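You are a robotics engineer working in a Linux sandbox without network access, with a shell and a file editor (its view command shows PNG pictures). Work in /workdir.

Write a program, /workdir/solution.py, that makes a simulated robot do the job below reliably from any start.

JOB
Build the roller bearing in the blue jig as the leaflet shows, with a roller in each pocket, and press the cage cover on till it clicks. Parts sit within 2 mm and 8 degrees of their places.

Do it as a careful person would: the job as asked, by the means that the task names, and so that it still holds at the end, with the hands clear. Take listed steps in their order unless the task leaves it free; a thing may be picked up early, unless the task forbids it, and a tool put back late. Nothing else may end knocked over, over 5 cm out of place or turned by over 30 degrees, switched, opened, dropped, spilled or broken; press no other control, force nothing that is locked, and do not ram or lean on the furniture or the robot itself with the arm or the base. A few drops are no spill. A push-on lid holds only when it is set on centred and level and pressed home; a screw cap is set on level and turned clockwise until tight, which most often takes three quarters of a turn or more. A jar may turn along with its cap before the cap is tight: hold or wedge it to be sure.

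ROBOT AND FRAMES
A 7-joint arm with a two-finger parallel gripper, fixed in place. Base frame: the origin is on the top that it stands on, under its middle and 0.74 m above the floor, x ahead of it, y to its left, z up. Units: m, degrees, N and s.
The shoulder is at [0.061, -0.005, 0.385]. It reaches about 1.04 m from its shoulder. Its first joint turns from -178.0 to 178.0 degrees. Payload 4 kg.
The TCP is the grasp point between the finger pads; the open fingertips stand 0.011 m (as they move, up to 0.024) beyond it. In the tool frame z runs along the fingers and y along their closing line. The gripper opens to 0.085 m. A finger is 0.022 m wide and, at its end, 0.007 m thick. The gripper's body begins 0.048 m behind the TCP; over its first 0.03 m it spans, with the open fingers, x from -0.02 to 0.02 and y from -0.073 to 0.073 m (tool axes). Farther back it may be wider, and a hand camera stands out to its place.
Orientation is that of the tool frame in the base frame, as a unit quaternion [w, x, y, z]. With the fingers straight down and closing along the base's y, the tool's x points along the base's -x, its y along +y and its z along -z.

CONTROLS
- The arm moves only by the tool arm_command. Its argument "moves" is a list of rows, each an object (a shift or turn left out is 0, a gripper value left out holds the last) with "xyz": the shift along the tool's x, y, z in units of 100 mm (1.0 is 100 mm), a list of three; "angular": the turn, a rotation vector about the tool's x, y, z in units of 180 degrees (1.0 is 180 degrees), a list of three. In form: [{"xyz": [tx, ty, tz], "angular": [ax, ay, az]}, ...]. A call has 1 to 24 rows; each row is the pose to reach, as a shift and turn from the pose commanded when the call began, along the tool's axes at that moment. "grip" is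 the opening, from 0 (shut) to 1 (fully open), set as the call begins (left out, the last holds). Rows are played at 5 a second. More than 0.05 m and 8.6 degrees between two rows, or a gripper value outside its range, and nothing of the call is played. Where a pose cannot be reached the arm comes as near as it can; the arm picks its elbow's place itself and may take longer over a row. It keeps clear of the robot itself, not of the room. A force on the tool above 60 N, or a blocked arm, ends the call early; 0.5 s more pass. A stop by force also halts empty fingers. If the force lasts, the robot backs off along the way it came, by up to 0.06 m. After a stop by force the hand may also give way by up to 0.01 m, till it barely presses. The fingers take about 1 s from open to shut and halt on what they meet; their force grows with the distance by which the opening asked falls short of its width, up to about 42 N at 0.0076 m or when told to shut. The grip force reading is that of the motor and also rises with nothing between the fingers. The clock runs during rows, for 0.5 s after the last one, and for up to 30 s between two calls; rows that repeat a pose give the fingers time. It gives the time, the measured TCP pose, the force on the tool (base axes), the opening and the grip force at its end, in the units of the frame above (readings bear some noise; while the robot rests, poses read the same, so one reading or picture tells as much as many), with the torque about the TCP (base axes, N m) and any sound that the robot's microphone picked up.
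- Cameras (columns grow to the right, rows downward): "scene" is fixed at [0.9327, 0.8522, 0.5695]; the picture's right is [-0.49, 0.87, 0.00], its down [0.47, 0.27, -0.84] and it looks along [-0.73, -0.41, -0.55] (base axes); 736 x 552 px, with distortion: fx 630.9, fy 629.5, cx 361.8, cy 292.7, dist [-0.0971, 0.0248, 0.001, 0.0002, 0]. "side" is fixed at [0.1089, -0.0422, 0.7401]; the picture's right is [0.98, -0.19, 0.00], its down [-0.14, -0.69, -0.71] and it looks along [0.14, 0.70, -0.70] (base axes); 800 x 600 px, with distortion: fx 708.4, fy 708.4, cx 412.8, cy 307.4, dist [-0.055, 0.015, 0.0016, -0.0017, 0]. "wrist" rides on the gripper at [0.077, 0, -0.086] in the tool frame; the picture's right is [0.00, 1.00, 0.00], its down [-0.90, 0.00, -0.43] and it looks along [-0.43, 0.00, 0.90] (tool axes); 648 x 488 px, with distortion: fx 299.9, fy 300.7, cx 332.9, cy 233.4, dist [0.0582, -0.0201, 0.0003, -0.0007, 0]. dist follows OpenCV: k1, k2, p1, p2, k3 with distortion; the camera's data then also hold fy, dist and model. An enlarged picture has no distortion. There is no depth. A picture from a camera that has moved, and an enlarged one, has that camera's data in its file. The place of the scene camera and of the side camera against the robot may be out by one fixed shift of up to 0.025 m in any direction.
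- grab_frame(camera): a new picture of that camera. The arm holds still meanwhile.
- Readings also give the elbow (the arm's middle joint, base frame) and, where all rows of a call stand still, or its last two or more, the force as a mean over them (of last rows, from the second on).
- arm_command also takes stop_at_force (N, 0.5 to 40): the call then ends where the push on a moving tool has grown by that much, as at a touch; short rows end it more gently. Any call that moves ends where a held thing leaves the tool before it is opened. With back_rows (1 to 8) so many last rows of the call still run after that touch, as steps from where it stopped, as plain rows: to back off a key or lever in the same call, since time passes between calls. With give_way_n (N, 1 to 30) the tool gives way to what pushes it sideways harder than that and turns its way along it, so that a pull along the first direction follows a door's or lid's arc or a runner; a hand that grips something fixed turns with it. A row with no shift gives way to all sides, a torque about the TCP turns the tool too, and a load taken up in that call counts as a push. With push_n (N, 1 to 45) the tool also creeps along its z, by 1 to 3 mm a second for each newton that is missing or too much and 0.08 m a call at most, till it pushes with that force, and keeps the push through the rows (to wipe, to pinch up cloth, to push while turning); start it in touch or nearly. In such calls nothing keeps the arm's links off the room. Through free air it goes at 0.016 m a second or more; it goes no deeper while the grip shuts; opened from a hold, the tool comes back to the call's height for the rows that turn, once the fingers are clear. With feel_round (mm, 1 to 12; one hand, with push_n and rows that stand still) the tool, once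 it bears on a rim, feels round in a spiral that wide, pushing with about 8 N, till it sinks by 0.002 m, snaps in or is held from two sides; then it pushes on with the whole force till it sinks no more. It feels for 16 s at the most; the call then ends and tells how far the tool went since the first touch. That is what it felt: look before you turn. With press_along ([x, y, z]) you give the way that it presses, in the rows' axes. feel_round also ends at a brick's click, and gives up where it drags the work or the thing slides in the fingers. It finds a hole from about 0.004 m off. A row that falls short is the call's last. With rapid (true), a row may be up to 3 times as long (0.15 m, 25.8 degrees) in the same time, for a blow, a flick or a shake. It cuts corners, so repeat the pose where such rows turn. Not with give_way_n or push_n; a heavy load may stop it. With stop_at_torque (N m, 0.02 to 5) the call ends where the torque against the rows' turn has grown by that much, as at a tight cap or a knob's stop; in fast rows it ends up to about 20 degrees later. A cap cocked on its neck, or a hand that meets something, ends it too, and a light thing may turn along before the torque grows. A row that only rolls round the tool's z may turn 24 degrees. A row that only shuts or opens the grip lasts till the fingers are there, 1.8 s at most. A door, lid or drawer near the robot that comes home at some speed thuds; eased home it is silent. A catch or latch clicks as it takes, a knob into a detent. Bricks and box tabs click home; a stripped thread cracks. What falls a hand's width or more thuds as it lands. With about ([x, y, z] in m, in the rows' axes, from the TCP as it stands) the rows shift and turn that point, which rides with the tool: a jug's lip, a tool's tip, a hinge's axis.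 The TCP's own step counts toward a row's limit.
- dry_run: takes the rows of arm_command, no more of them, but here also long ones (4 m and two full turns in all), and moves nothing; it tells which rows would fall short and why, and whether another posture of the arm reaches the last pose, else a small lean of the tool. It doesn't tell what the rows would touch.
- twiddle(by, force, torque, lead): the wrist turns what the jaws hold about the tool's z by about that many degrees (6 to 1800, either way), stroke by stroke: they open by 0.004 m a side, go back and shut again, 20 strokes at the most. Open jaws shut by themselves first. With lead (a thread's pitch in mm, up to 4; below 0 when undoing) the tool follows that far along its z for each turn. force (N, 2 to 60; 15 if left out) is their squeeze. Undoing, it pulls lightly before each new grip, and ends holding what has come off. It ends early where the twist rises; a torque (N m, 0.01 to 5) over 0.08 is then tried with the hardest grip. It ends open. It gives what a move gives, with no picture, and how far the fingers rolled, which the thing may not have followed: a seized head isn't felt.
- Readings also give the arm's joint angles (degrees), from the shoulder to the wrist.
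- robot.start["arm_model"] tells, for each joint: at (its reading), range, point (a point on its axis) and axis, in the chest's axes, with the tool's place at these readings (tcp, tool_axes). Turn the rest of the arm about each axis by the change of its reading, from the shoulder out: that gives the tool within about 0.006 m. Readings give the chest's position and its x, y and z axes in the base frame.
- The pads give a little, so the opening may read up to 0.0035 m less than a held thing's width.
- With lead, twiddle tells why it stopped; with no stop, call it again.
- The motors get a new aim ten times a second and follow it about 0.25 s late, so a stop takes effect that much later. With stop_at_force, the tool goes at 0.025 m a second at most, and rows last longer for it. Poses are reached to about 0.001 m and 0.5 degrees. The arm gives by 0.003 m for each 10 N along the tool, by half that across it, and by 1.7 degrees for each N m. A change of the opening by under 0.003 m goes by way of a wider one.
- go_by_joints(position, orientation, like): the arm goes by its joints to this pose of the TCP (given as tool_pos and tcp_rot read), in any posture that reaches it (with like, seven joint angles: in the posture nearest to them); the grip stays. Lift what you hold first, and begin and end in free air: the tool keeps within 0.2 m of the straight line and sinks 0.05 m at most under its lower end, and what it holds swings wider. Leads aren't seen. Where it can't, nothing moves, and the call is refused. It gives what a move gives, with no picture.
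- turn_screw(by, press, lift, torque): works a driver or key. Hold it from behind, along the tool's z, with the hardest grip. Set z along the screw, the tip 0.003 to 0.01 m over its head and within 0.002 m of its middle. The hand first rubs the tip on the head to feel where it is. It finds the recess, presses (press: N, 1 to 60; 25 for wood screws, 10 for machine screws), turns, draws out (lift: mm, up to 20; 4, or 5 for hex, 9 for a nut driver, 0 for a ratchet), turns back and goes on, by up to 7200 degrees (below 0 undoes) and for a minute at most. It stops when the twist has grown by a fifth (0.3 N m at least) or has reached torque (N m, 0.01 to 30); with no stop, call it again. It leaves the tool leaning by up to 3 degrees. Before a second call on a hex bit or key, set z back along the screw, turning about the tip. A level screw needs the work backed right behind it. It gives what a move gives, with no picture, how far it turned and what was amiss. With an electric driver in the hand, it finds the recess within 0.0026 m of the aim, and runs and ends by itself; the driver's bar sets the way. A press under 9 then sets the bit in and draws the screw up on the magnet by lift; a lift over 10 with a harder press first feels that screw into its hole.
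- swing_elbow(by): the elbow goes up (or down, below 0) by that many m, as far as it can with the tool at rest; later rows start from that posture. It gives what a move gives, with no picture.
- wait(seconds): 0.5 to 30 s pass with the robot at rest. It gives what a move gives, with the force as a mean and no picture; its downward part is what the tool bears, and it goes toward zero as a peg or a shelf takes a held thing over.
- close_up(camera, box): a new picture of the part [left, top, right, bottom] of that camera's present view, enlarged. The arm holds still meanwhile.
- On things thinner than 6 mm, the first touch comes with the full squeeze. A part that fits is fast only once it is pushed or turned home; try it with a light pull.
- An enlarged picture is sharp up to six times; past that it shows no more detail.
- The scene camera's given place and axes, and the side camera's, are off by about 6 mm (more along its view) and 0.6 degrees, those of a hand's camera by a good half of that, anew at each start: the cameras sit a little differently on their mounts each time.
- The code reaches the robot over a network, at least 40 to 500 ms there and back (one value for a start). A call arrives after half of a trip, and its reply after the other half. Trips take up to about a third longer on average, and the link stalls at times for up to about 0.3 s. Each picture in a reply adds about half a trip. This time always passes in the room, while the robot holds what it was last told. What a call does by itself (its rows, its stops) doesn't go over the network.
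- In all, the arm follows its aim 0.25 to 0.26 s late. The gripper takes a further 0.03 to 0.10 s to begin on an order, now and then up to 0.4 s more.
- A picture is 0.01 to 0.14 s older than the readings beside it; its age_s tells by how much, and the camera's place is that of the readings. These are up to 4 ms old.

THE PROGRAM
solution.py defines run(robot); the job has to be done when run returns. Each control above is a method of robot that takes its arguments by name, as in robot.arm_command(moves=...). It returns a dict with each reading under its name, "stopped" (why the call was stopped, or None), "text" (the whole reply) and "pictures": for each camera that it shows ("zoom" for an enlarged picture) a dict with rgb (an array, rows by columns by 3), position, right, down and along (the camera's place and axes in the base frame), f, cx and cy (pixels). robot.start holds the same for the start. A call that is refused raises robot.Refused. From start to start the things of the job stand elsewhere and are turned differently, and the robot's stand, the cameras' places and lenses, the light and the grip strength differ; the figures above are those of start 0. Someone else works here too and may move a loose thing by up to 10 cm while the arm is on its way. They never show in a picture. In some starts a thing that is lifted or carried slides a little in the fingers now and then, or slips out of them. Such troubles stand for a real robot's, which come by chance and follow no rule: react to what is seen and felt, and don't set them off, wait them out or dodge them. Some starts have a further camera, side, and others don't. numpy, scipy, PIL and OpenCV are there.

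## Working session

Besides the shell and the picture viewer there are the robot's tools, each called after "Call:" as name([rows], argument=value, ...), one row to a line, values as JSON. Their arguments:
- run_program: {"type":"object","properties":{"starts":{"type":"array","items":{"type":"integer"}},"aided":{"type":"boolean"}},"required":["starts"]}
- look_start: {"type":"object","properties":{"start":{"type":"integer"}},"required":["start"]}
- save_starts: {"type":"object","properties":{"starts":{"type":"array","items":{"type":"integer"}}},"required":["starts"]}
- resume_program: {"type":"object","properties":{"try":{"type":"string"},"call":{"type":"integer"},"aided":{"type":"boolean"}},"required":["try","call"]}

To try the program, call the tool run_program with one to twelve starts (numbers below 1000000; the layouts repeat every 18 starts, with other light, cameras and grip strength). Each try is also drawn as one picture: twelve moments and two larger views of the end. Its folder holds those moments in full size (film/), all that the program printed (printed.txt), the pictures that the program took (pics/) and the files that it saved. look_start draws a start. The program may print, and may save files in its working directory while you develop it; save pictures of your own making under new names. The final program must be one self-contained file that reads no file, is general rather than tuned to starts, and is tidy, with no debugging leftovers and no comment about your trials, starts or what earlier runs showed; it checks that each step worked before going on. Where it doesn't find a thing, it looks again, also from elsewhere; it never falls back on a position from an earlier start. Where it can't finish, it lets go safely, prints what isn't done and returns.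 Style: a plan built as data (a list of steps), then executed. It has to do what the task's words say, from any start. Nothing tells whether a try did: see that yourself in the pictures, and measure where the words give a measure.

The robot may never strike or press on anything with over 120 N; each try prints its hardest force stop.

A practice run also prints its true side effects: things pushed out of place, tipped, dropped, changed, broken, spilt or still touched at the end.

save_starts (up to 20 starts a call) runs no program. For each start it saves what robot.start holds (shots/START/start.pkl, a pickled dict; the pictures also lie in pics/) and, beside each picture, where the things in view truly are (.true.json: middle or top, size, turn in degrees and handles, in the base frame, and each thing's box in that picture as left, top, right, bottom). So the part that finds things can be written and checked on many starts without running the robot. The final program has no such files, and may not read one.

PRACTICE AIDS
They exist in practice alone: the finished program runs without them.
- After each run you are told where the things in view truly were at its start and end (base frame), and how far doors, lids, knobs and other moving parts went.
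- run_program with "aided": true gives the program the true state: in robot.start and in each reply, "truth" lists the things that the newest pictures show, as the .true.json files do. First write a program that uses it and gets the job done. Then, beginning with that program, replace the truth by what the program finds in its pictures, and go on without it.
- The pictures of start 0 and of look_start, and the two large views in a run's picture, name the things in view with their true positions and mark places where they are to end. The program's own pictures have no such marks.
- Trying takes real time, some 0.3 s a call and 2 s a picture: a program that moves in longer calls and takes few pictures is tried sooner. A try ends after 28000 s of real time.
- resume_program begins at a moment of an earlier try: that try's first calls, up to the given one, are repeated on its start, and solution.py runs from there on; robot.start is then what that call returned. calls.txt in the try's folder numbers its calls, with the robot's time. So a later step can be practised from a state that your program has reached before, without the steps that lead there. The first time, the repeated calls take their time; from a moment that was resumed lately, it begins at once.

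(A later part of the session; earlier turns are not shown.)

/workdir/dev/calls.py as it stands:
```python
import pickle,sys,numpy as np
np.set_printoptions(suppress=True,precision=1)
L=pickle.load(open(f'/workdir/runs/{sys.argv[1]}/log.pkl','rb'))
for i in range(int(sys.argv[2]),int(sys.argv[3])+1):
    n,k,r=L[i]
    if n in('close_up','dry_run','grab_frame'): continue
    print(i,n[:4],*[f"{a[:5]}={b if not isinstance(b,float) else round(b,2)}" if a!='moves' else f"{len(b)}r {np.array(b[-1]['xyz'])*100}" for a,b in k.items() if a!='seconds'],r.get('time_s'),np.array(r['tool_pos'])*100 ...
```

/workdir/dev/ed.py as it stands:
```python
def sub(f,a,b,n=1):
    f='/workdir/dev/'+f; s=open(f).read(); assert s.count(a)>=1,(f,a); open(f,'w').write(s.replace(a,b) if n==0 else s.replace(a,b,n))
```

Call:
run_program(starts=[1028,1029,1030,1031,1032,1033,1034,1035,1036,1037])

```text
start 1028: the program ran to its end; ended at 832 s after 653 calls; force stops 0; side effects: none; picture: runs/034_start1028/film.png
truly, at the start (base frame, m): outer ring middle [0.627, 0.338, 0.014], turned 70.0 degrees; brass cage middle [0.335, 0.101, 0.012], turned -57.0 degrees; steel roller middle [0.448, 0.251, 0.018], turned -108.0 degrees; steel roller middle [0.473, 0.335, 0.01], turned 77.0 degrees; steel roller middle [0.474, 0.166, 0.018], turned -107.0 degrees; steel roller middle [0.512, 0.31, 0.01], turned 124.0 degrees; steel roller middle [0.443, 0.32, 0.01], turned -76.0 degrees; steel roller middle [0.411, 0.36, 0.01], turned -128.0 degrees; steel roller middle [0.663, 0.121, 0.01], turned 102.0 degrees; steel roller middle [0.611, 0.137, 0.01], turned 38.0 degrees; inner ring middle [0.375, 0.267, 0.017], turned 13.0 degrees; bronze cage cover middle [0.883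, 0.156, 0.017], turned -16.0 degrees; leaflet middle [0.451, 0.516, 0.133], turned -1.0 degrees; drilled beech board middle [0.71, 0.212, 0.008], turned 0.0 degrees; bronze guide bush middle [0.087, 0.242, 0.013], turned 0.0 degrees
truly, at the end (base frame, m): outer ring middle [0.5, 0.217, 0.034], turned 70.0 degrees; brass cage middle [0.5, 0.217, 0.032], turned -45.0 degrees; steel roller middle [0.526, 0.217, 0.034], turned -81.0 degrees; steel roller middle [0.519, 0.236, 0.034], turned 75.0 degrees; steel roller middle [0.518, 0.199, 0.034], turned 145.0 degrees; steel roller middle [0.5, 0.191, 0.034], turned 173.0 degrees; steel roller middle [0.5, 0.244, 0.034], turned -35.0 degrees; steel roller middle [0.481, 0.236, 0.034], turned 151.0 degrees; steel roller middle [0.482, 0.199, 0.034], turned 128.0 degrees; steel roller middle [0.474, 0.217, 0.034], turned 24.0 degrees; inner ring middle [0.5, 0.217, 0.037], turned 6.0 degrees; bronze cage cover middle [0.5, 0.217, 0.047], turned 1.0 degrees; drilled beech board middle [0.71, 0.212, 0.008], turned 0.0 degrees; leaflet middle [0.451, 0.516, 0.133], turned -1.0 degrees
lay the cover on the cage: stopped in row 5: the held thing left the tool
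The bearing is built.

start 1029: the program ran to its end; ended at 1010 s after 751 calls; force stops 0; side effects: none; picture: runs/034_start1029/film.png
truly, at the start (base frame, m): outer ring middle [0.168, -0.326, 0.014], turned -104.0 degrees; brass cage middle [0.306, -0.363, 0.012], turned -115.0 degrees; steel roller middle [0.628, -0.328, 0.01], turned -96.0 degrees; steel roller middle [0.571, -0.164, 0.01], turned -97.0 degrees; steel roller middle [0.48, -0.186, 0.01], turned 9.0 degrees; steel roller middle [0.29, -0.211, 0.018], turned 68.0 degrees; steel roller middle [0.427, -0.356, 0.01], turned -26.0 degrees; steel roller middle [0.586, -0.105, 0.01], turned -25.0 degrees; steel roller middle [0.779, -0.222, 0.01], turned -83.0 degrees; steel roller middle [0.434, -0.288, 0.01], turned -156.0 degrees; inner ring middle [0.208, -0.076, 0.017], turned 29.0 degrees; bronze cage cover middle [0.727, -0.175, 0.017], turned -2.0 degrees; leaflet middle [0.348, 0.134, 0.133], turned 11.0 degrees; ribbed beech block middle [0.727, -0.175, 0.007], turned -2.0 degrees; drilled beech board middle [0.563, -0.25, 0.008], turned -4.0 degrees; small orange bin middle [0.79, 0.182, 0.05], turned 4.0 degrees
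truly, at the end (base frame, m): outer ring middle [0.35, -0.233, 0.034], turned -67.0 degrees; brass cage middle [0.35, -0.233, 0.032], turned -89.0 degrees; steel roller middle [0.349, -0.208, 0.034], turned -166.0 degrees; steel roller middle [0.369, -0.252, 0.034], turned -124.0 degrees; steel roller middle [0.332, -0.252, 0.034], turned 141.0 degrees; steel roller middle [0.376, -0.233, 0.034], turned 104.0 degrees; steel roller middle [0.35, -0.26, 0.034], turned -81.0 degrees; steel roller middle [0.368, -0.215, 0.034], turned 34.0 degrees; steel roller middle [0.331, -0.215, 0.034], turned -110.0 degrees; steel roller middle [0.324, -0.234, 0.034], turned -126.0 degrees; inner ring middle [0.35, -0.233, 0.037], turned 52.0 degrees; bronze cage cover middle [0.35, -0.233, 0.047], turned 43.0 degrees; drilled beech board middle [0.563, -0.25, 0.008], turned -4.0 degrees; leaflet middle [0.348, 0.134, 0.133], turned 11.0 degrees
set the inner ring between the rollers: stopped in row 5: the held thing left the tool
The bearing is built.

start 1030: the program ran to its end; ended at 693 s after 631 calls; force stops 0; side effects: none; picture: runs/034_start1030/film.png
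truly, at the start (base frame, m): outer ring middle [0.578, -0.376, 0.014], turned 159.0 degrees; brass cage middle [0.372, -0.371, 0.012], turned -62.0 degrees; steel roller middle [0.454, -0.352, 0.01], turned 116.0 degrees; steel roller middle [0.395, -0.207, 0.018], turned -108.0 degrees; steel roller middle [0.531, -0.134, 0.01], turned -77.0 degrees; steel roller middle [0.602, -0.145, 0.01], turned 173.0 degrees; steel roller middle [0.745, -0.159, 0.01], turned -101.0 degrees; steel roller middle [0.662, -0.335, 0.01], turned 158.0 degrees; steel roller middle [0.879, -0.222, 0.01], turned 165.0 degrees; steel roller middle [0.826, -0.165, 0.01], turned 2.0 degrees; inner ring middle [0.428, -0.119, 0.017], turned -68.0 degrees; bronze cage cover middle [0.839, -0.34, 0.017], turned -30.0 degrees; drilled beech board middle [0.66, -0.238, 0.008], turned 0.0 degrees
truly, at the end (base frame, m): outer ring middle [0.45, -0.233, 0.034], turned 166.0 degrees; brass cage middle [0.45, -0.233, 0.032], turned -45.0 degrees; steel roller middle [0.469, -0.251, 0.034], turned 104.0 degrees; steel roller middle [0.476, -0.233, 0.034], turned -79.0 degrees; steel roller middle [0.432, -0.251, 0.034], turned -8.0 degrees; steel roller middle [0.424, -0.233, 0.034], turned -163.0 degrees; steel roller middle [0.468, -0.214, 0.034], turned -37.0 degrees; steel roller middle [0.45, -0.259, 0.034], turned 105.0 degrees; steel roller middle [0.432, -0.215, 0.034], turned 142.0 degrees; steel roller middle [0.45, -0.207, 0.034], turned -77.0 degrees; inner ring middle [0.45, -0.233, 0.037], turned -84.0 degrees; bronze cage cover middle [0.45, -0.233, 0.047], turned -30.0 degrees; drilled beech board middle [0.66, -0.238, 0.008], turned 0.0 degrees; leaflet middle [0.444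, 0.073, 0.133], turned 11.0 degrees
The bearing is built.

start 1031: the program ran to its end; ended at 822 s after 664 calls; force stops 0; side effects: none; picture: runs/034_start1031/film.png
truly, at the start (base frame, m): outer ring middle [0.378, 0.315, 0.014], turned 174.0 degrees; brass cage middle [0.413, 0.097, 0.012], turned 131.0 degrees; steel roller middle [0.703, 0.126, 0.01], turned 151.0 degrees; steel roller middle [0.723, 0.313, 0.01], turned 133.0 degrees; steel roller middle [0.595, 0.225, 0.01], turned 15.0 degrees; steel roller middle [0.693, 0.275, 0.01], turned 113.0 degrees; steel roller middle [0.571, 0.148, 0.01], turned -6.0 degrees; steel roller middle [0.948, 0.142, 0.01], turned -139.0 degrees; steel roller middle [0.905, 0.275, 0.01], turned -88.0 degrees; steel roller middle [0.552, 0.243, 0.018], turned -178.0 degrees; inner ring middle [0.39, 0.201, 0.017], turned -150.0 degrees; bronze cage cover middle [0.817, 0.084, 0.017], turned -20.0 degrees; drilled beech board middle [0.71, 0.212, 0.008], turned 0.0 degrees; round die insert middle [0.08, 0.172, 0.007], turned 0.0 degrees; bronze guide bush middle [0.087, 0.242, 0.013], turned 0.0 degrees; leaflet middle [0.564, 0.485, 0.133], turned 3.0 degrees
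truly, at the end (base frame, m): outer ring middle [0.5, 0.217, 0.034], turned 159.0 degrees; brass cage middle [0.5, 0.217, 0.032], turned 179.0 degrees; steel roller middle [0.526, 0.217, 0.034], turned 139.0 degrees; steel roller middle [0.519, 0.235, 0.034], turned 152.0 degrees; steel roller middle [0.474, 0.217, 0.034], turned -15.0 degrees; steel roller middle [0.518, 0.198, 0.034], turned -24.0 degrees; steel roller middle [0.499, 0.191, 0.034], turned 124.0 degrees; steel roller middle [0.481, 0.236, 0.034], turned 169.0 degrees; steel roller middle [0.5, 0.244, 0.034], turned -11.0 degrees; steel roller middle [0.481, 0.199, 0.034], turned -172.0 degrees; inner ring middle [0.5, 0.217, 0.037], turned -150.0 degrees; bronze cage cover middle [0.5, 0.217, 0.047], turned -42.0 degrees; leaflet middle [0.564, 0.485, 0.133], turned 3.0 degrees; drilled beech board middle [0.71, 0.212, 0.008], turned 0.0 degrees; ribbed beech block middle [0.817, 0.084, 0.007], turned -20.0 degrees
The bearing is built.

start 1032: the program ran to its end; ended at 1120 s after 907 calls; force stops 0; side effects: none; picture: runs/034_start1032/film.png
truly, at the start (base frame, m): outer ring middle [0.253, -0.351, 0.014], turned 177.0 degrees; brass cage middle [0.155, -0.147, 0.012], turned -4.0 degrees; steel roller middle [0.223, -0.107, 0.01], turned -157.0 degrees; steel roller middle [0.31, -0.282, 0.01], turned 102.0 degrees; steel roller middle [0.528, -0.276, 0.01], turned -9.0 degrees; steel roller middle [0.594, -0.304, 0.01], turned 171.0 degrees; steel roller middle [0.33, -0.054, 0.01], turned 58.0 degrees; steel roller middle [0.293, -0.114, 0.007], turned -23.0 degrees; steel roller middle [0.507, -0.008, 0.007], turned 156.0 degrees; steel roller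 middle [0.435, -0.122, 0.01], turned 72.0 degrees; inner ring middle [0.186, -0.216, 0.017], turned 79.0 degrees; bronze cage cover middle [0.756, -0.181, 0.017], turned -36.0 degrees; round die insert middle [-0.07, -0.228, 0.007], turned 0.0 degrees
truly, at the end (base frame, m): outer ring middle [0.35, -0.183, 0.034], turned -153.0 degrees; brass cage middle [0.35, -0.183, 0.032], turned 0.0 degrees; steel roller middle [0.35, -0.157, 0.034], turned 147.0 degrees; steel roller middle [0.376, -0.183, 0.034], turned 143.0 degrees; steel roller middle [0.369, -0.201, 0.034], turned -28.0 degrees; steel roller middle [0.369, -0.165, 0.034], turned -117.0 degrees; steel roller middle [0.35, -0.209, 0.034], turned -31.0 degrees; steel roller middle [0.332, -0.164, 0.034], turned 165.0 degrees; steel roller middle [0.331, -0.201, 0.034], turned -58.0 degrees; steel roller middle [0.324, -0.183, 0.034], turned 83.0 degrees; inner ring middle [0.35, -0.183, 0.037], turned 107.0 degrees; bronze cage cover middle [0.35, -0.183, 0.047], turned -155.0 degrees; drilled beech board middle [0.545, -0.083, 0.008], turned -2.0 degrees; leaflet middle [0.416, 0.122, 0.133], turned -7.0 degrees
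put a roller in pocket 4: there is no free spot for the roller
The bearing is built.

start 1033: the program ran to its end; ended at 858 s after 691 calls; force stops 0; side effects: none; picture: runs/034_start1033/film.png
truly, at the start (base frame, m): outer ring middle [0.368, -0.091, 0.014], turned -142.0 degrees; brass cage middle [0.209, -0.221, 0.012], turned -66.0 degrees; steel roller middle [0.643, -0.109, 0.01], turned 19.0 degrees; steel roller middle [0.564, -0.347, 0.01], turned 4.0 degrees; steel roller middle [0.558, -0.311, 0.01], turned 128.0 degrees; steel roller middle [0.622, -0.15, 0.01], turned 97.0 degrees; steel roller middle [0.455, -0.165, 0.01], turned 173.0 degrees; steel roller middle [0.624, -0.341, 0.01], turned -30.0 degrees; steel roller middle [0.531, -0.113, 0.01], turned 148.0 degrees; steel roller middle [0.792, -0.144, 0.01], turned 20.0 degrees; inner ring middle [0.3, -0.255, 0.017], turned -146.0 degrees; bronze cage cover middle [0.849, -0.304, 0.017], turned 30.0 degrees; drilled beech board middle [0.66, -0.238, 0.008], turned 0.0 degrees; leaflet middle [0.488, 0.123, 0.133], turned 13.0 degrees
truly, at the end (base frame, m): outer ring middle [0.45, -0.233, 0.034], turned -156.0 degrees; brass cage middle [0.45, -0.233, 0.032], turned -45.0 degrees; steel roller middle [0.449, -0.207, 0.034], turned -53.0 degrees; steel roller middle [0.431, -0.251, 0.034], turned 84.0 degrees; steel roller middle [0.45, -0.259, 0.034], turned 82.0 degrees; steel roller middle [0.424, -0.233, 0.034], turned 120.0 degrees; steel roller middle [0.469, -0.251, 0.034], turned -144.0 degrees; steel roller middle [0.468, -0.214, 0.034], turned 46.0 degrees; steel roller middle [0.476, -0.233, 0.034], turned 171.0 degrees; steel roller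 middle [0.431, -0.214, 0.034], turned -7.0 degrees; inner ring middle [0.45, -0.233, 0.037], turned -132.0 degrees; bronze cage cover middle [0.45, -0.233, 0.047], turned 38.0 degrees; drilled beech board middle [0.66, -0.238, 0.008], turned 0.0 degrees; leaflet middle [0.488, 0.123, 0.133], turned 13.0 degrees
put a roller in pocket 1: the fingers missed the roller
The bearing is built.

start 1034: the program ran to its end; ended at 797 s after 677 calls; force stops 0; side effects: none; picture: runs/034_start1034/film.png
truly, at the start (base frame, m): outer ring middle [0.471, 0.345, 0.014], turned -50.0 degrees; brass cage middle [0.28, 0.364, 0.012], turned 167.0 degrees; steel roller middle [0.584, 0.306, 0.01], turned 91.0 degrees; steel roller middle [0.701, 0.24, 0.01], turned 66.0 degrees; steel roller middle [0.835, 0.256, 0.01], turned -71.0 degrees; steel roller middle [0.626, 0.095, 0.01], turned 101.0 degrees; steel roller middle [0.372, 0.147, 0.007], turned 177.0 degrees; steel roller middle [0.673, 0.286, 0.01], turned -5.0 degrees; steel roller middle [0.711, 0.303, 0.01], turned 33.0 degrees; steel roller middle [0.491, 0.165, 0.01], turned 11.0 degrees; inner ring middle [0.285, 0.204, 0.017], turned -151.0 degrees; bronze cage cover middle [0.798, 0.13, 0.017], turned -18.0 degrees; drilled beech board middle [0.6, 0.202, 0.008], turned -3.0 degrees
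truly, at the end (base frame, m): outer ring middle [0.4, 0.217, 0.034], turned -58.0 degrees; brass cage middle [0.4, 0.217, 0.032], turned 135.0 degrees; steel roller middle [0.418, 0.235, 0.034], turned 98.0 degrees; steel roller middle [0.381, 0.199, 0.034], turned 98.0 degrees; steel roller middle [0.418, 0.199, 0.034], turned -130.0 degrees; steel roller middle [0.381, 0.236, 0.034], turned 53.0 degrees; steel roller middle [0.4, 0.243, 0.034], turned 120.0 degrees; steel roller middle [0.373, 0.217, 0.034], turned -39.0 degrees; steel roller middle [0.4, 0.192, 0.034], turned 100.0 degrees; steel roller middle [0.425, 0.217, 0.034], turned -10.0 degrees; inner ring middle [0.4, 0.217, 0.037], turned -165.0 degrees; bronze cage cover middle [0.4, 0.217, 0.047], turned -40.0 degrees; drilled beech board middle [0.6, 0.202, 0.008], turned -3.0 degrees; leaflet middle [0.364, 0.552, 0.133], turned -9.0 degrees
The bearing is built.

start 1035: the program ran to its end; ended at 1216 s after 693 calls; force stops 0; side effects: none; picture: runs/034_start1035/film.png
truly, at the start (base frame, m): outer ring middle [0.289, -0.406, 0.014], turned 123.0 degrees; brass cage middle [0.264, -0.029, 0.012], turned -139.0 degrees; steel roller middle [0.439, -0.199, 0.01], turned -25.0 degrees; steel roller middle [0.616, -0.301, 0.01], turned 149.0 degrees; steel roller middle [0.373, -0.258, 0.01], turned 133.0 degrees; steel roller middle [0.671, -0.139, 0.01], turned -172.0 degrees; steel roller middle [0.354, -0.104, 0.01], turned -91.0 degrees; steel roller middle [0.556, -0.317, 0.01], turned 153.0 degrees; steel roller middle [0.759, -0.121, 0.01], turned -91.0 degrees; steel roller middle [0.485, -0.042, 0.01], turned -175.0 degrees; inner ring middle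 [0.275, -0.301, 0.017], turned 161.0 degrees; bronze cage cover middle [0.745, -0.288, 0.017], turned -8.0 degrees; leaflet middle [0.364, 0.156, 0.133], turned 1.0 degrees; drilled beech board middle [0.564, -0.159, 0.008], turned -5.0 degrees; small orange bin middle [0.79, 0.232, 0.05], turned 4.0 degrees
truly, at the end (base frame, m): outer ring middle [0.35, -0.183, 0.034], turned 154.0 degrees; brass cage middle [0.349, -0.184, 0.032], turned 174.0 degrees; steel roller middle [0.324, -0.181, 0.034], turned 5.0 degrees; steel roller middle [0.616, -0.301, 0.01], turned 149.0 degrees; steel roller middle [0.33, -0.2, 0.034], turned -154.0 degrees; steel roller middle [0.671, -0.139, 0.01], turned -172.0 degrees; steel roller middle [0.347, -0.209, 0.034], turned -173.0 degrees; steel roller middle [0.556, -0.317, 0.01], turned 153.0 degrees; steel roller middle [0.759, -0.121, 0.01], turned -91.0 degrees; steel roller middle [0.447, -0.064, 0.007], turned -152.0 degrees; inner ring middle [0.275, -0.301, 0.017], turned 161.0 degrees; bronze cage cover middle [0.745, -0.288, 0.017], turned -8.0 degrees; drilled beech board middle [0.564, -0.159, 0.008], turned -5.0 degrees; leaflet middle [0.364, 0.156, 0.133], turned 1.0 degrees
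put a roller in pocket 4: stopped in row 7: the held thing left the tool
put a roller in pocket 4: the hand cannot get at the roller
put a roller in pocket 4: the hand cannot get at the roller
put a roller in pocket 4: the hand cannot get at the roller
put a roller in pocket 4: the hand cannot get at the roller
put a roller in pocket 4: the hand cannot get at the roller
Not done: put a roller in pocket 4; put a roller in pocket 5; put a roller in pocket 6; put a roller in pocket 7; put a roller in pocket 8; set the inner ring between the rollers; lay the cover on the cage; press the cover on till it clicks

start 1036: the program ran to its end; ended at 731 s after 678 calls; force stops 0; side effects: none; picture: runs/034_start1036/film.png
truly, at the start (base frame, m): outer ring middle [0.657, 0.033, 0.014], turned 137.0 degrees; brass cage middle [0.415, 0.354, 0.012], turned 58.0 degrees; steel roller middle [0.618, 0.342, 0.01], turned 121.0 degrees; steel roller middle [0.583, 0.22, 0.01], turned 121.0 degrees; steel roller middle [0.57, 0.08, 0.01], turned -72.0 degrees; steel roller middle [0.519, 0.355, 0.01], turned -69.0 degrees; steel roller middle [0.527, 0.111, 0.01], turned 156.0 degrees; steel roller middle [0.844, 0.268, 0.01], turned 67.0 degrees; steel roller middle [0.751, 0.15, 0.01], turned -32.0 degrees; steel roller middle [0.818, 0.162, 0.01], turned 158.0 degrees; inner ring middle [0.366, 0.198, 0.017], turned 99.0 degrees; bronze cage cover middle [0.896, 0.082, 0.017], turned -30.0 degrees
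truly, at the end (base frame, m): outer ring middle [0.5, 0.217, 0.034], turned 167.0 degrees; brass cage middle [0.5, 0.217, 0.032], turned 45.0 degrees; steel roller middle [0.482, 0.199, 0.034], turned 140.0 degrees; steel roller middle [0.474, 0.217, 0.034], turned 103.0 degrees; steel roller middle [0.519, 0.199, 0.034], turned -123.0 degrees; steel roller middle [0.519, 0.236, 0.034], turned -54.0 degrees; steel roller middle [0.5, 0.191, 0.034], turned -122.0 degrees; steel roller middle [0.482, 0.236, 0.034], turned 5.0 degrees; steel roller middle [0.526, 0.217, 0.034], turned -127.0 degrees; steel roller middle [0.5, 0.243, 0.034], turned -123.0 degrees; inner ring middle [0.5, 0.217, 0.037], turned 100.0 degrees; bronze cage cover middle [0.5, 0.217, 0.047], turned -37.0 degrees; drilled beech board middle [0.71, 0.212, 0.008], turned 0.0 degrees; leaflet middle [0.479, 0.543, 0.133], turned -10.0 degrees
The bearing is built.

start 1037: the program ran to its end; ended at 958 s after 761 calls; force stops 0; side effects: none; picture: runs/034_start1037/film.png
truly, at the start (base frame, m): outer ring middle [0.401, -0.097, 0.014], turned 35.0 degrees; brass cage middle [0.225, -0.093, 0.012], turned -75.0 degrees; steel roller middle [0.652, -0.139, 0.01], turned -104.0 degrees; steel roller middle [0.608, -0.351, 0.01], turned 61.0 degrees; steel roller middle [0.455, -0.212, 0.018], turned -115.0 degrees; steel roller middle [0.537, -0.146, 0.01], turned 166.0 degrees; steel roller middle [0.817, -0.17, 0.01], turned -50.0 degrees; steel roller middle [0.633, -0.3, 0.01], turned -153.0 degrees; steel roller middle [0.712, -0.164, 0.01], turned 8.0 degrees; steel roller middle [0.362, -0.326, 0.01], turned 178.0 degrees; inner ring middle [0.193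, -0.224, 0.017], turned -133.0 degrees; bronze cage cover middle [0.759, -0.36, 0.017], turned 25.0 degrees; drilled beech board middle [0.61, -0.238, 0.008], turned 0.0 degrees; leaflet middle [0.376, 0.12, 0.133], turned -14.0 degrees
truly, at the end (base frame, m): outer ring middle [0.4, -0.233, 0.034], turned 16.0 degrees; brass cage middle [0.4, -0.232, 0.032], turned -89.0 degrees; steel roller middle [0.418, -0.214, 0.034], turned -41.0 degrees; steel roller middle [0.419, -0.251, 0.034], turned 52.0 degrees; steel roller middle [0.373, -0.233, 0.034], turned -122.0 degrees; steel roller middle [0.381, -0.251, 0.034], turned -136.0 degrees; steel roller middle [0.381, -0.214, 0.034], turned -81.0 degrees; steel roller middle [0.4, -0.259, 0.034], turned -145.0 degrees; steel roller middle [0.399, -0.207, 0.034], turned -66.0 degrees; steel roller middle [0.426, -0.232, 0.034], turned -139.0 degrees; inner ring middle [0.4, -0.233, 0.037], turned -104.0 degrees; bronze cage cover middle [0.4, -0.232, 0.047], turned 39.0 degrees; drilled beech board middle [0.61, -0.238, 0.008], turned 0.0 degrees; leaflet middle [0.376, 0.12, 0.133], turned -14.0 degrees
set the cage in the outer ring: stopped in row 1: the held thing left the tool
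The bearing is built.
```

View /workdir/runs/034_start1035/film.png

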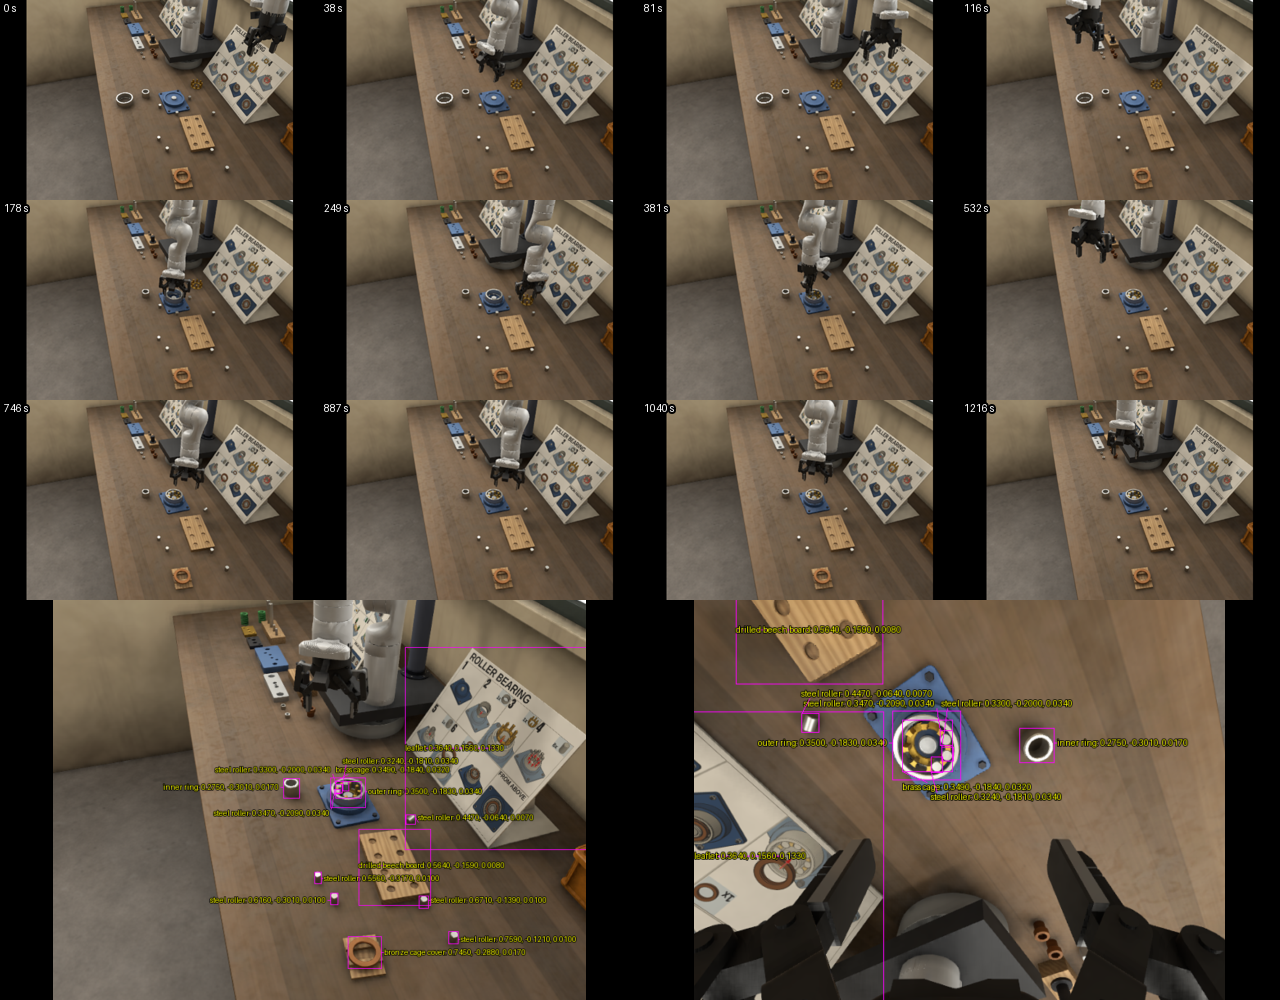

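```bash
cd /workdir; ls runs/034_start1035; ls runs/034_start1035/pics | wc -l; ls runs/034_start1035/pics | tail -50 | tr '\n' ' '; echo; cat off.py; cat calls.py; cat dev/z_dev.py; cat build.sh; cat final.py; cat ed.py; ls . dev
```

```text
calls.txt
film
film.png
pics
printed.txt
solution.py
356
669_zoom.json 669_zoom.png 672_zoom.json 672_zoom.png 676_zoom.json 676_zoom.png 679_zoom.json 679_zoom.png 682_wrist.json 682_wrist.png 685_wrist.json 685_wrist.png 689_wrist.json 689_wrist.png 692_wrist.json 692_wrist.png 696_wrist.json 696_wrist.png 699_wrist.json 699_wrist.png 702_wrist.json 702_wrist.png 705_wrist.json 705_wrist.png 709_wrist.json 709_wrist.png 712_wrist.json 712_wrist.png 715_wrist.json 715_wrist.png 718_wrist.json 718_wrist.png 721_wrist.json 721_wrist.png 724_wrist.json 724_wrist.png 727_wrist.json 727_wrist.png 730_wrist.json 730_wrist.png 736_zoom.json 736_zoom.png 739_zoom.json 739_zoom.png 742_zoom.json 742_zoom.png 745_zoom.json 745_zoom.png 748_zoom.json 748_zoom.png 

# ---- development only
import pickle, traceback
np.set_printoptions(suppress=True, linewidth=200, precision=2)
_LOG = []
_VIEWS = []
_N = [0, 0]
_NM = {'outer ring': 'outer ring', 'cage': 'brass cage', 'roller': 'steel roller', 'inner ring': 'inner ring', 'cage cover': 'bronze cage cover'}
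def _fmt(x):
    if isinstance(x, (float, np.floating)): return f"{x:.2f}"
    if isinstance(x, Part):
        s = f"<{x.kind.name} {x.centre / MM} " + (f"lying {bearing_of(x.axis) / DEG:.1f}" if x.lying else f"tilt {norm(x.axis[:2]) / DEG:.1f}") + (f" yaw {bearing_of(x.axes[:, 0]) / DEG % 45:.1f}" if x.kind is CAGE else "") + f" m {x.match:.2f}"
        T = [t for t in (_VIEWS[-1].get('truth') or []) if t['name'] == _NM.get(x.kind.name)]
        if T:
            t = min(T, key=lambda t: norm(np.array(t['centre']) - x.centre))
            s += f" err {((x.centre - t['centre']) / MM).round(1)}" + (f" tyaw {t['yaw'] % 45:.1f}" if x.kind is CAGE else "") + (f" ttilt {t['tilt']}" if t['tilt'] else "")
        return s + ">"
    return str(x)
def debug(*a):
    _LOG.append(f"[{_N[0]}|v{len(_VIEWS)}] " + " ".join(_fmt(x) for x in a).replace('np.float64', '').replace('array', ''))
def tag(**k):
    _VIEWS[-1].update(k)
class Rec:
    def __init__(s, robot):
        s.r = robot; s.start = robot.start; s.Refused = robot.Refused; s.log = [('start', {}, s.strip(robot.start))]
    def strip(s, r):
        d = dict(r); d['pictures'] = {c: {k: v for k, v in p.items() if k != 'rgb'} for c, p in (r.get('pictures') or {}).items()}; return d
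    def __getattr__(s, n):
        f = getattr(s.r, n)
        def g(**k):
            r = f(**k); s.log.append((n, k, s.strip(r))); _N[0] += 1
            for c, p in s.log[-1][2]['pictures'].items():
                _VIEWS.append(dict(picture=p, call=_N[0], truth=r.get('truth'), camera=k.get('camera')))
            if n == 'dry_run' and 'every row is in reach' not in r['text']: debug('DRY', r['text'][:300])
            if n in ('arm_command', 'wait', 'go_by_joints'):
                extra = r['text'].split('chest axes')[1].split('\n')[1:]
                extra += [l for l in r['text'].split('chest axes')[0].split('\n') if l.split(':')[0] not in ('time_s','tool_pos','tcp_rot','force','mean force','wrist_torque','grip_width','grip_force','joint angles','elbow',"joints allow a turn about the tool's z of",'chest position','')]
                extra = [e[:40] if 'as much as was asked' in e else e for e in extra]
                if extra: debug('  reply:', extra, r['tool_pos'], r['force'])
            return r
        return g
_placed = HandCamera.placed
def _placed2(self, picture):
    v = _placed(self, picture)
    if picture is not self.lens:
        _VIEWS[-1].update(tp=self.arm.position, tR=self.arm.axes, opening=self.arm.opening, offset=self.offset, mount=self.mount, balance=self.balance.copy())
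    return v
HandCamera.placed = _placed2
_run = run
def run(robot):
    robot = Rec(robot)
    try:
        _run(robot)
    except Exception:
        debug(traceback.format_exc()); print(traceback.format_exc()[-600:])
    finally:
        pickle.dump(robot.log, open('log.pkl', 'wb')); pickle.dump(_VIEWS, open('views.pkl', 'wb'))
        open('debug.txt', 'w').write('\n'.join(_LOG) + '\n')
cd /workdir; cat dev/a_core.py dev/b_parts.py dev/c_jig.py dev/d_bench.py dev/e_task.py dev/z_dev.py > solution.py; python3 -B -c "import solution"
import re,glob
s=''.join(open(f).read() for f in sorted(glob.glob('/workdir/dev/[a-y]_*.py')))
s=''.join(l for l in s.splitlines(True) if not re.match(r'\s*(debug|tag)\(',l))
open('/workdir/solution.py','w').write(s)
.:
build.sh
dev
final.py
pics
runs
shots
solution.py
sq.sh
start0
tr.sh

dev:
a_core.py
b_parts.py
c_jig.py
calls.py
d_bench.py
drops.sh
e1.py
e2.py
e3.py
e_task.py
ed.py
exp1.txt
exp2.txt
exp3.txt
exp4.txt
exp5.txt
exp6.txt
exp7.txt
exp8.txt
final_018.txt
final_026.txt
final_033.txt
lastv.py
ld.py
lib0.py
mont.py
near.py
off.py
solution_exp8_build.txt
stat.py
t1011.py
t76.py
t_calib.py.txt
t_surv.py.txt
tcam.py
tlook.py
tmark.py
tst.py
tsv.py
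twb.py
twr.py
z_dev.pycat: off.py: No such file or directory
cat: calls.py: No such file or directory
cat: ed.py: No such file or directory
```

```bash
cd /workdir; for f in off.py calls.py tsv.py tst.py ed.py mont.py; do echo "== $f"; cat dev/$f; done; sed -n 285,400p runs/034_start1035/calls.txt | cut -c1-170
```

```text
== off.py
import sys,pickle,glob,os
import numpy as np, cv2
src=''.join(open(f).read() for f in sorted(glob.glob('/workdir/dev/[a-y]_*.py')))
os.makedirs(f'/tmp/so{os.getpid()}',exist_ok=True); open(f'/tmp/so{os.getpid()}/sol_off.py','w').write(src+'\nVERB=[True]\ndef debug(*a):\n    if VERB[0]: print(*a)\ndef tag(**k): pass\n')
sys.path.insert(0,f'/tmp/so{os.getpid()}'); sys.dont_write_bytecode=True
from sol_off import *
import sol_off
np.set_printoptions(suppress=True,linewidth=200,precision=2)
def load(run):
    run='/workdir/runs/'+run
    V=pickle.load(open(run+'/views.pkl','rb'))
    F=sorted([f for f in glob.glob(run+'/pics/*.png') if '/000_' not in f],key=lambda f:int(f.split('/')[-1].split('_')[0]))
    F=F[len(F)-len(V):]
    for i,(v,f) in enumerate(zip(V,F)): v['file']=f; v['n']=i+1; v['run']=run.split('/')[-1]
    return V
class FA: pass
def fcam(d,ref=None):
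    ref=ref or d
    c=HandCamera.__new__(HandCamera); a=FA(); a.position=d['tp']; a.axes=d['tR']; a.opening=d['opening']; c.arm=a; c.offset=ref['offset']; c.mount=ref['mount']; c.balance=ref.get('balance',np.ones(3,np.float32)).copy(); return c
def mk(d,ref=None):
    p=dict(d['picture']); p['rgb']=cv2.imread(d['file'])[:,:,::-1].copy()
    if 'tp' not in d: return View(p)
    return fcam(d,ref).placed(p)
def mont(ims,cols,out='/tmp/a.png',w=None):
    ims=[np.clip(i,0,255).astype(np.uint8) for i in ims]
    ims=[np.dstack([i]*3) if i.ndim==2 else i for i in ims]
    h0,w0=ims[0].shape[:2]; w=w or w0
    ims=[cv2.resize(i,(w,h0*w//w0),interpolation=cv2.INTER_AREA) for i in ims]
    while len(ims)%cols: ims.append(ims[0]*0)
    cv2.imwrite(out,np.vstack([np.hstack(ims[i:i+cols]) for i in range(0,len(ims),cols)])[:,:,::-1])
def label(im,t,s=0.6):
    im=np.ascontiguousarray(np.clip(im,0,255).astype(np.uint8)); cv2.putText(im,t,(3,int(28*s)),0,s,(255,255,0),1 if s<0.9 else 2); return im
== calls.py
import pickle,sys,numpy as np
np.set_printoptions(suppress=True,precision=1)
L=pickle.load(open(f'/workdir/runs/{sys.argv[1]}/log.pkl','rb'))
for i in range(int(sys.argv[2]),int(sys.argv[3])+1):
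    n,k,r=L[i]
    if n in('close_up','dry_run','grab_frame'): continue
    print(i,n[:4],*[f"{a[:5]}={b if not isinstance(b,float) else round(b,2)}" if a!='moves' else f"{len(b)}r {np.array(b[-1]['xyz'])*100}" for a,b in k.items() if a!='seconds'],r.get('time_s'),np.array(r['tool_pos'])*1000,r['force'],r['grip_width'],r['grip_force'],(r.get('stopped') or '')[:50], r['joint angles'] if len(sys.argv)>4 else '', r['elbow'] if len(sys.argv)>4 else '')
== tsv.py
import sys,time; sys.path.insert(0,'/workdir/dev')
from off import *
VERB[0]=False
def surveys(run):
    V=[v for v in load(run) if v.get('kind')=='survey']
    for i in range(0,len(V)-15,16): yield V[i:i+16]
if __name__=='__main__':
  for arg in sys.argv[1:]:
    run,*ix=arg.split(':'); b=None
    for i,S in enumerate(surveys(run)):
        if str(i) not in (ix or ['0']): continue
        b=b or Bench(standing(JIG,*S[0]['jig'])); b.survey([mk(v) for v in S])
        print(run,i,[s.kind.name[:3] for s in b.stands[:2]],'rollers',[round(float(p.match),2) for p in b.sighted if p.kind is ROLLER][6:9],[(p.kind.name[:6],round(float(p.match),2),*(p.foot/MM).round().astype(int).tolist()) for p in b.sighted if p.kind is not ROLLER][:8])
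== tst.py
import sys,time; sys.path.insert(0,'/workdir/dev')
from off import *
K={k.name:k for k in (OUTER_RING,CAGE,ROLLER,INNER_RING,COVER)}
def dbg(*a):
    p=a[-1]
    if isinstance(p,Part): print('   ',*a[:-1],(p.centre/MM).round(1),round(np.arccos(p.axis[2])/DEG),round(float(p.match),2),end=';')
sol_off.debug=dbg
def case(run,i):
    V=load(run); d=V[i]; t=time.time()
    if d['kind']=='stray':
        kind=K[d['part']]; views=[mk(v) for v in V[i-2:i+1]]; c=d['jig'][0]
        top={'outer ring':25,'cage cover':53}.get(kind.name,48)*MM
        if kind is ROLLER:
            for v in views:
                for f in d['fitted'][2:]: v.hide(f+10*MM*Z+7.5*MM*spokes(16))
        levels = np.arange(kind.seat if kind is ROLLER else kind.seat % (3 * MM), top + 3.5 * MM, 3 * MM)
        p=recognise(views,kind,[at_height(c,l) for l in levels],NEST.radius+.35*kind.radius)
    else:
        p=recognise([mk(v) for v in V[i-1:i+1]],K[d['sighting'][0]],d['sighting'][1],d.get('reach',.015))
    print(f' => {p.match:.2f} {time.time()-t:.0f}s',flush=True)
if __name__=='__main__':
    C=pickle.load(open('/tmp/cases.pkl','rb'))
    for c in eval(sys.argv[1]):
        print(*c); case(*c[:2])
== ed.py
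def sub(f,a,b,n=1):
    f='/workdir/dev/'+f; s=open(f).read(); assert s.count(a)>=1,(f,a); open(f,'w').write(s.replace(a,b) if n==0 else s.replace(a,b,n))
== mont.py
import sys,cv2,numpy as np
out,cols,w=sys.argv[1],int(sys.argv[2]),int(sys.argv[3])
ims=[]
for f in sys.argv[4:]:
    i=cv2.imread(f); i=cv2.resize(i,(w,w*3//4),interpolation=cv2.INTER_AREA)
    cv2.putText(i,'/'.join(f.split('/')[-3::2])[-34:-4],(3,14),0,0.45,(0,255,255),1); ims.append(i)
while len(ims)%cols: ims.append(ims[0]*0)
cv2.imwrite(out,np.vstack([np.hstack(ims[i:i+cols]) for i in range(0,len(ims),cols)]))
285 402.7 s arm_command
286 404.0 s wait
287 404.3 s close_up
288 408.3 s arm_command
289 409.3 s arm_command
290 410.4 s arm_command
291 411.4 s arm_command
292 412.8 s arm_command
293 413.2 s close_up
294 415.2 s arm_command
295 416.5 s wait
296 416.9 s dry_run
297 420.2 s arm_command
298 421.5 s wait
299 421.9 s close_up
300 423.4 s arm_command
301 424.7 s wait
302 425.9 s arm_command
303 427.1 s arm_command
304 428.1 s arm_command
305 429.2 s arm_command
306 430.8 s arm_command
307 432.0 s arm_command
308 433.3 s arm_command
309 434.3 s arm_command
310 436.2 s arm_command
311 454.6 s arm_command
312 456.0 s arm_command
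313 457.4 s arm_command
314 458.6 s arm_command
315 460.4 s arm_command
316 461.8 s wait
317 463.0 s arm_command
318 464.3 s wait
319 467.5 s go_by_joints
320 469.9 s arm_command
321 471.3 s wait
322 471.6 s close_up
323 473.2 s arm_command
324 474.5 s wait
325 474.9 s close_up
326 477.8 s arm_command
327 479.1 s wait
328 479.5 s close_up
329 481.7 s arm_command
330 483.0 s wait
331 483.3 s close_up
332 485.1 s dry_run
333 486.8 s arm_command
334 488.2 s wait
335 488.5 s close_up
336 492.7 s arm_command
337 493.7 s arm_command
338 494.7 s arm_command
339 495.8 s arm_command
340 497.2 s arm_command
341 497.6 s close_up
342 499.6 s arm_command
343 500.9 s wait
344 501.2 s dry_run
345 503.4 s arm_command
346 504.8 s arm_command
347 506.7 s arm_command
348 508.1 s wait
349 512.4 s arm_command
350 513.8 s wait
351 515.1 s wait
352 515.4 s grab_frame
353 516.9 s arm_command
354 518.2 s wait
355 518.6 s grab_frame
356 521.6 s arm_command
357 522.9 s wait
358 523.2 s grab_frame
359 524.7 s arm_command
360 526.1 s wait
361 526.5 s grab_frame
362 528.6 s arm_command
363 530.0 s wait
364 530.3 s grab_frame
365 531.7 s arm_command
366 533.1 s wait
367 533.4 s grab_frame
368 536.0 s arm_command
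369 537.4 s wait
370 537.7 s grab_frame
371 539.0 s arm_command
372 540.4 s wait
373 540.8 s grab_frame
374 544.7 s arm_command
375 546.1 s wait
376 546.4 s grab_frame
377 547.8 s arm_command
378 549.1 s wait
379 549.5 s grab_frame
380 550.7 s arm_command
381 552.0 s wait
382 555.2 s go_by_joints
383 556.6 s arm_command
384 558.1 s wait
385 558.4 s grab_frame
386 559.8 s arm_command
387 561.2 s wait
388 561.5 s grab_frame
389 565.9 s arm_command
390 567.2 s wait
391 567.5 s grab_frame
392 569.7 s arm_command
393 571.0 s wait
394 571.3 s grab_frame
395 573.7 s arm_command
396 575.0 s wait
397 575.3 s grab_frame
398 577.5 s arm_command
399 578.8 s wait
400 579.1 s grab_frame
```

```bash
cd /workdir; sed -n 400,425p runs/034_start1035/calls.txt | tr '\n' ';'; echo; ls runs/034_start1035/pics/*zoom.png | sed 's/.*\///' | tr '\n' ' '; cd runs/034_start1035; F=$(ls pics/*zoom.png | awk -F'[/_]' '$2>=325 && $2<=480' | sed "s#^#$PWD/#"); python3 /workdir/dev/mont.py /tmp/a.png 5 320 $F
```

```text
400 579.1 s grab_frame;401 581.9 s arm_command;402 583.2 s wait;403 600.6 s arm_command;404 601.9 s wait;405 606.6 s go_by_joints;406 608.4 s arm_command;407 609.8 s wait;408 610.1 s close_up;409 611.7 s arm_command;410 613.0 s wait;411 613.4 s close_up;412 616.0 s arm_command;413 617.4 s wait;414 617.7 s close_up;415 619.0 s arm_command;416 620.3 s wait;417 620.7 s close_up;418 622.2 s arm_command;419 623.5 s wait;420 624.9 s wait;421 625.2 s close_up;422 659.8 s arm_command;423 661.2 s wait;424 661.5 s grab_frame;425 662.9 s arm_command;
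009_zoom.png 013_zoom.png 017_zoom.png 021_zoom.png 024_zoom.png 028_zoom.png 032_zoom.png 037_zoom.png 040_zoom.png 109_zoom.png 112_zoom.png 117_zoom.png 124_zoom.png 131_zoom.png 146_zoom.png 149_zoom.png 152_zoom.png 156_zoom.png 160_zoom.png 167_zoom.png 173_zoom.png 182_zoom.png 186_zoom.png 190_zoom.png 197_zoom.png 203_zoom.png 222_zoom.png 225_zoom.png 228_zoom.png 231_zoom.png 236_zoom.png 242_zoom.png 249_zoom.png 268_zoom.png 271_zoom.png 274_zoom.png 278_zoom.png 282_zoom.png 288_zoom.png 295_zoom.png 312_zoom.png 315_zoom.png 318_zoom.png 321_zoom.png 326_zoom.png 332_zoom.png 338_zoom.png 363_zoom.png 366_zoom.png 370_zoom.png 373_zoom.png 377_zoom.png 383_zoom.png 454_zoom.png 457_zoom.png 460_zoom.png 463_zoom.png 467_zoom.png 524_zoom.png 527_zoom.png 530_zoom.png 533_zoom.png 536_zoom.png 595_zoom.png 598_zoom.png 601_zoom.png 604_zoom.png 607_zoom.png 663_zoom.png 669_zoom.png 672_zoom.png 676_zoom.png 679_zoom.png 736_zoom.png 739_zoom.png 742_zoom.png 745_zoom.png 748_zoom.png 
```

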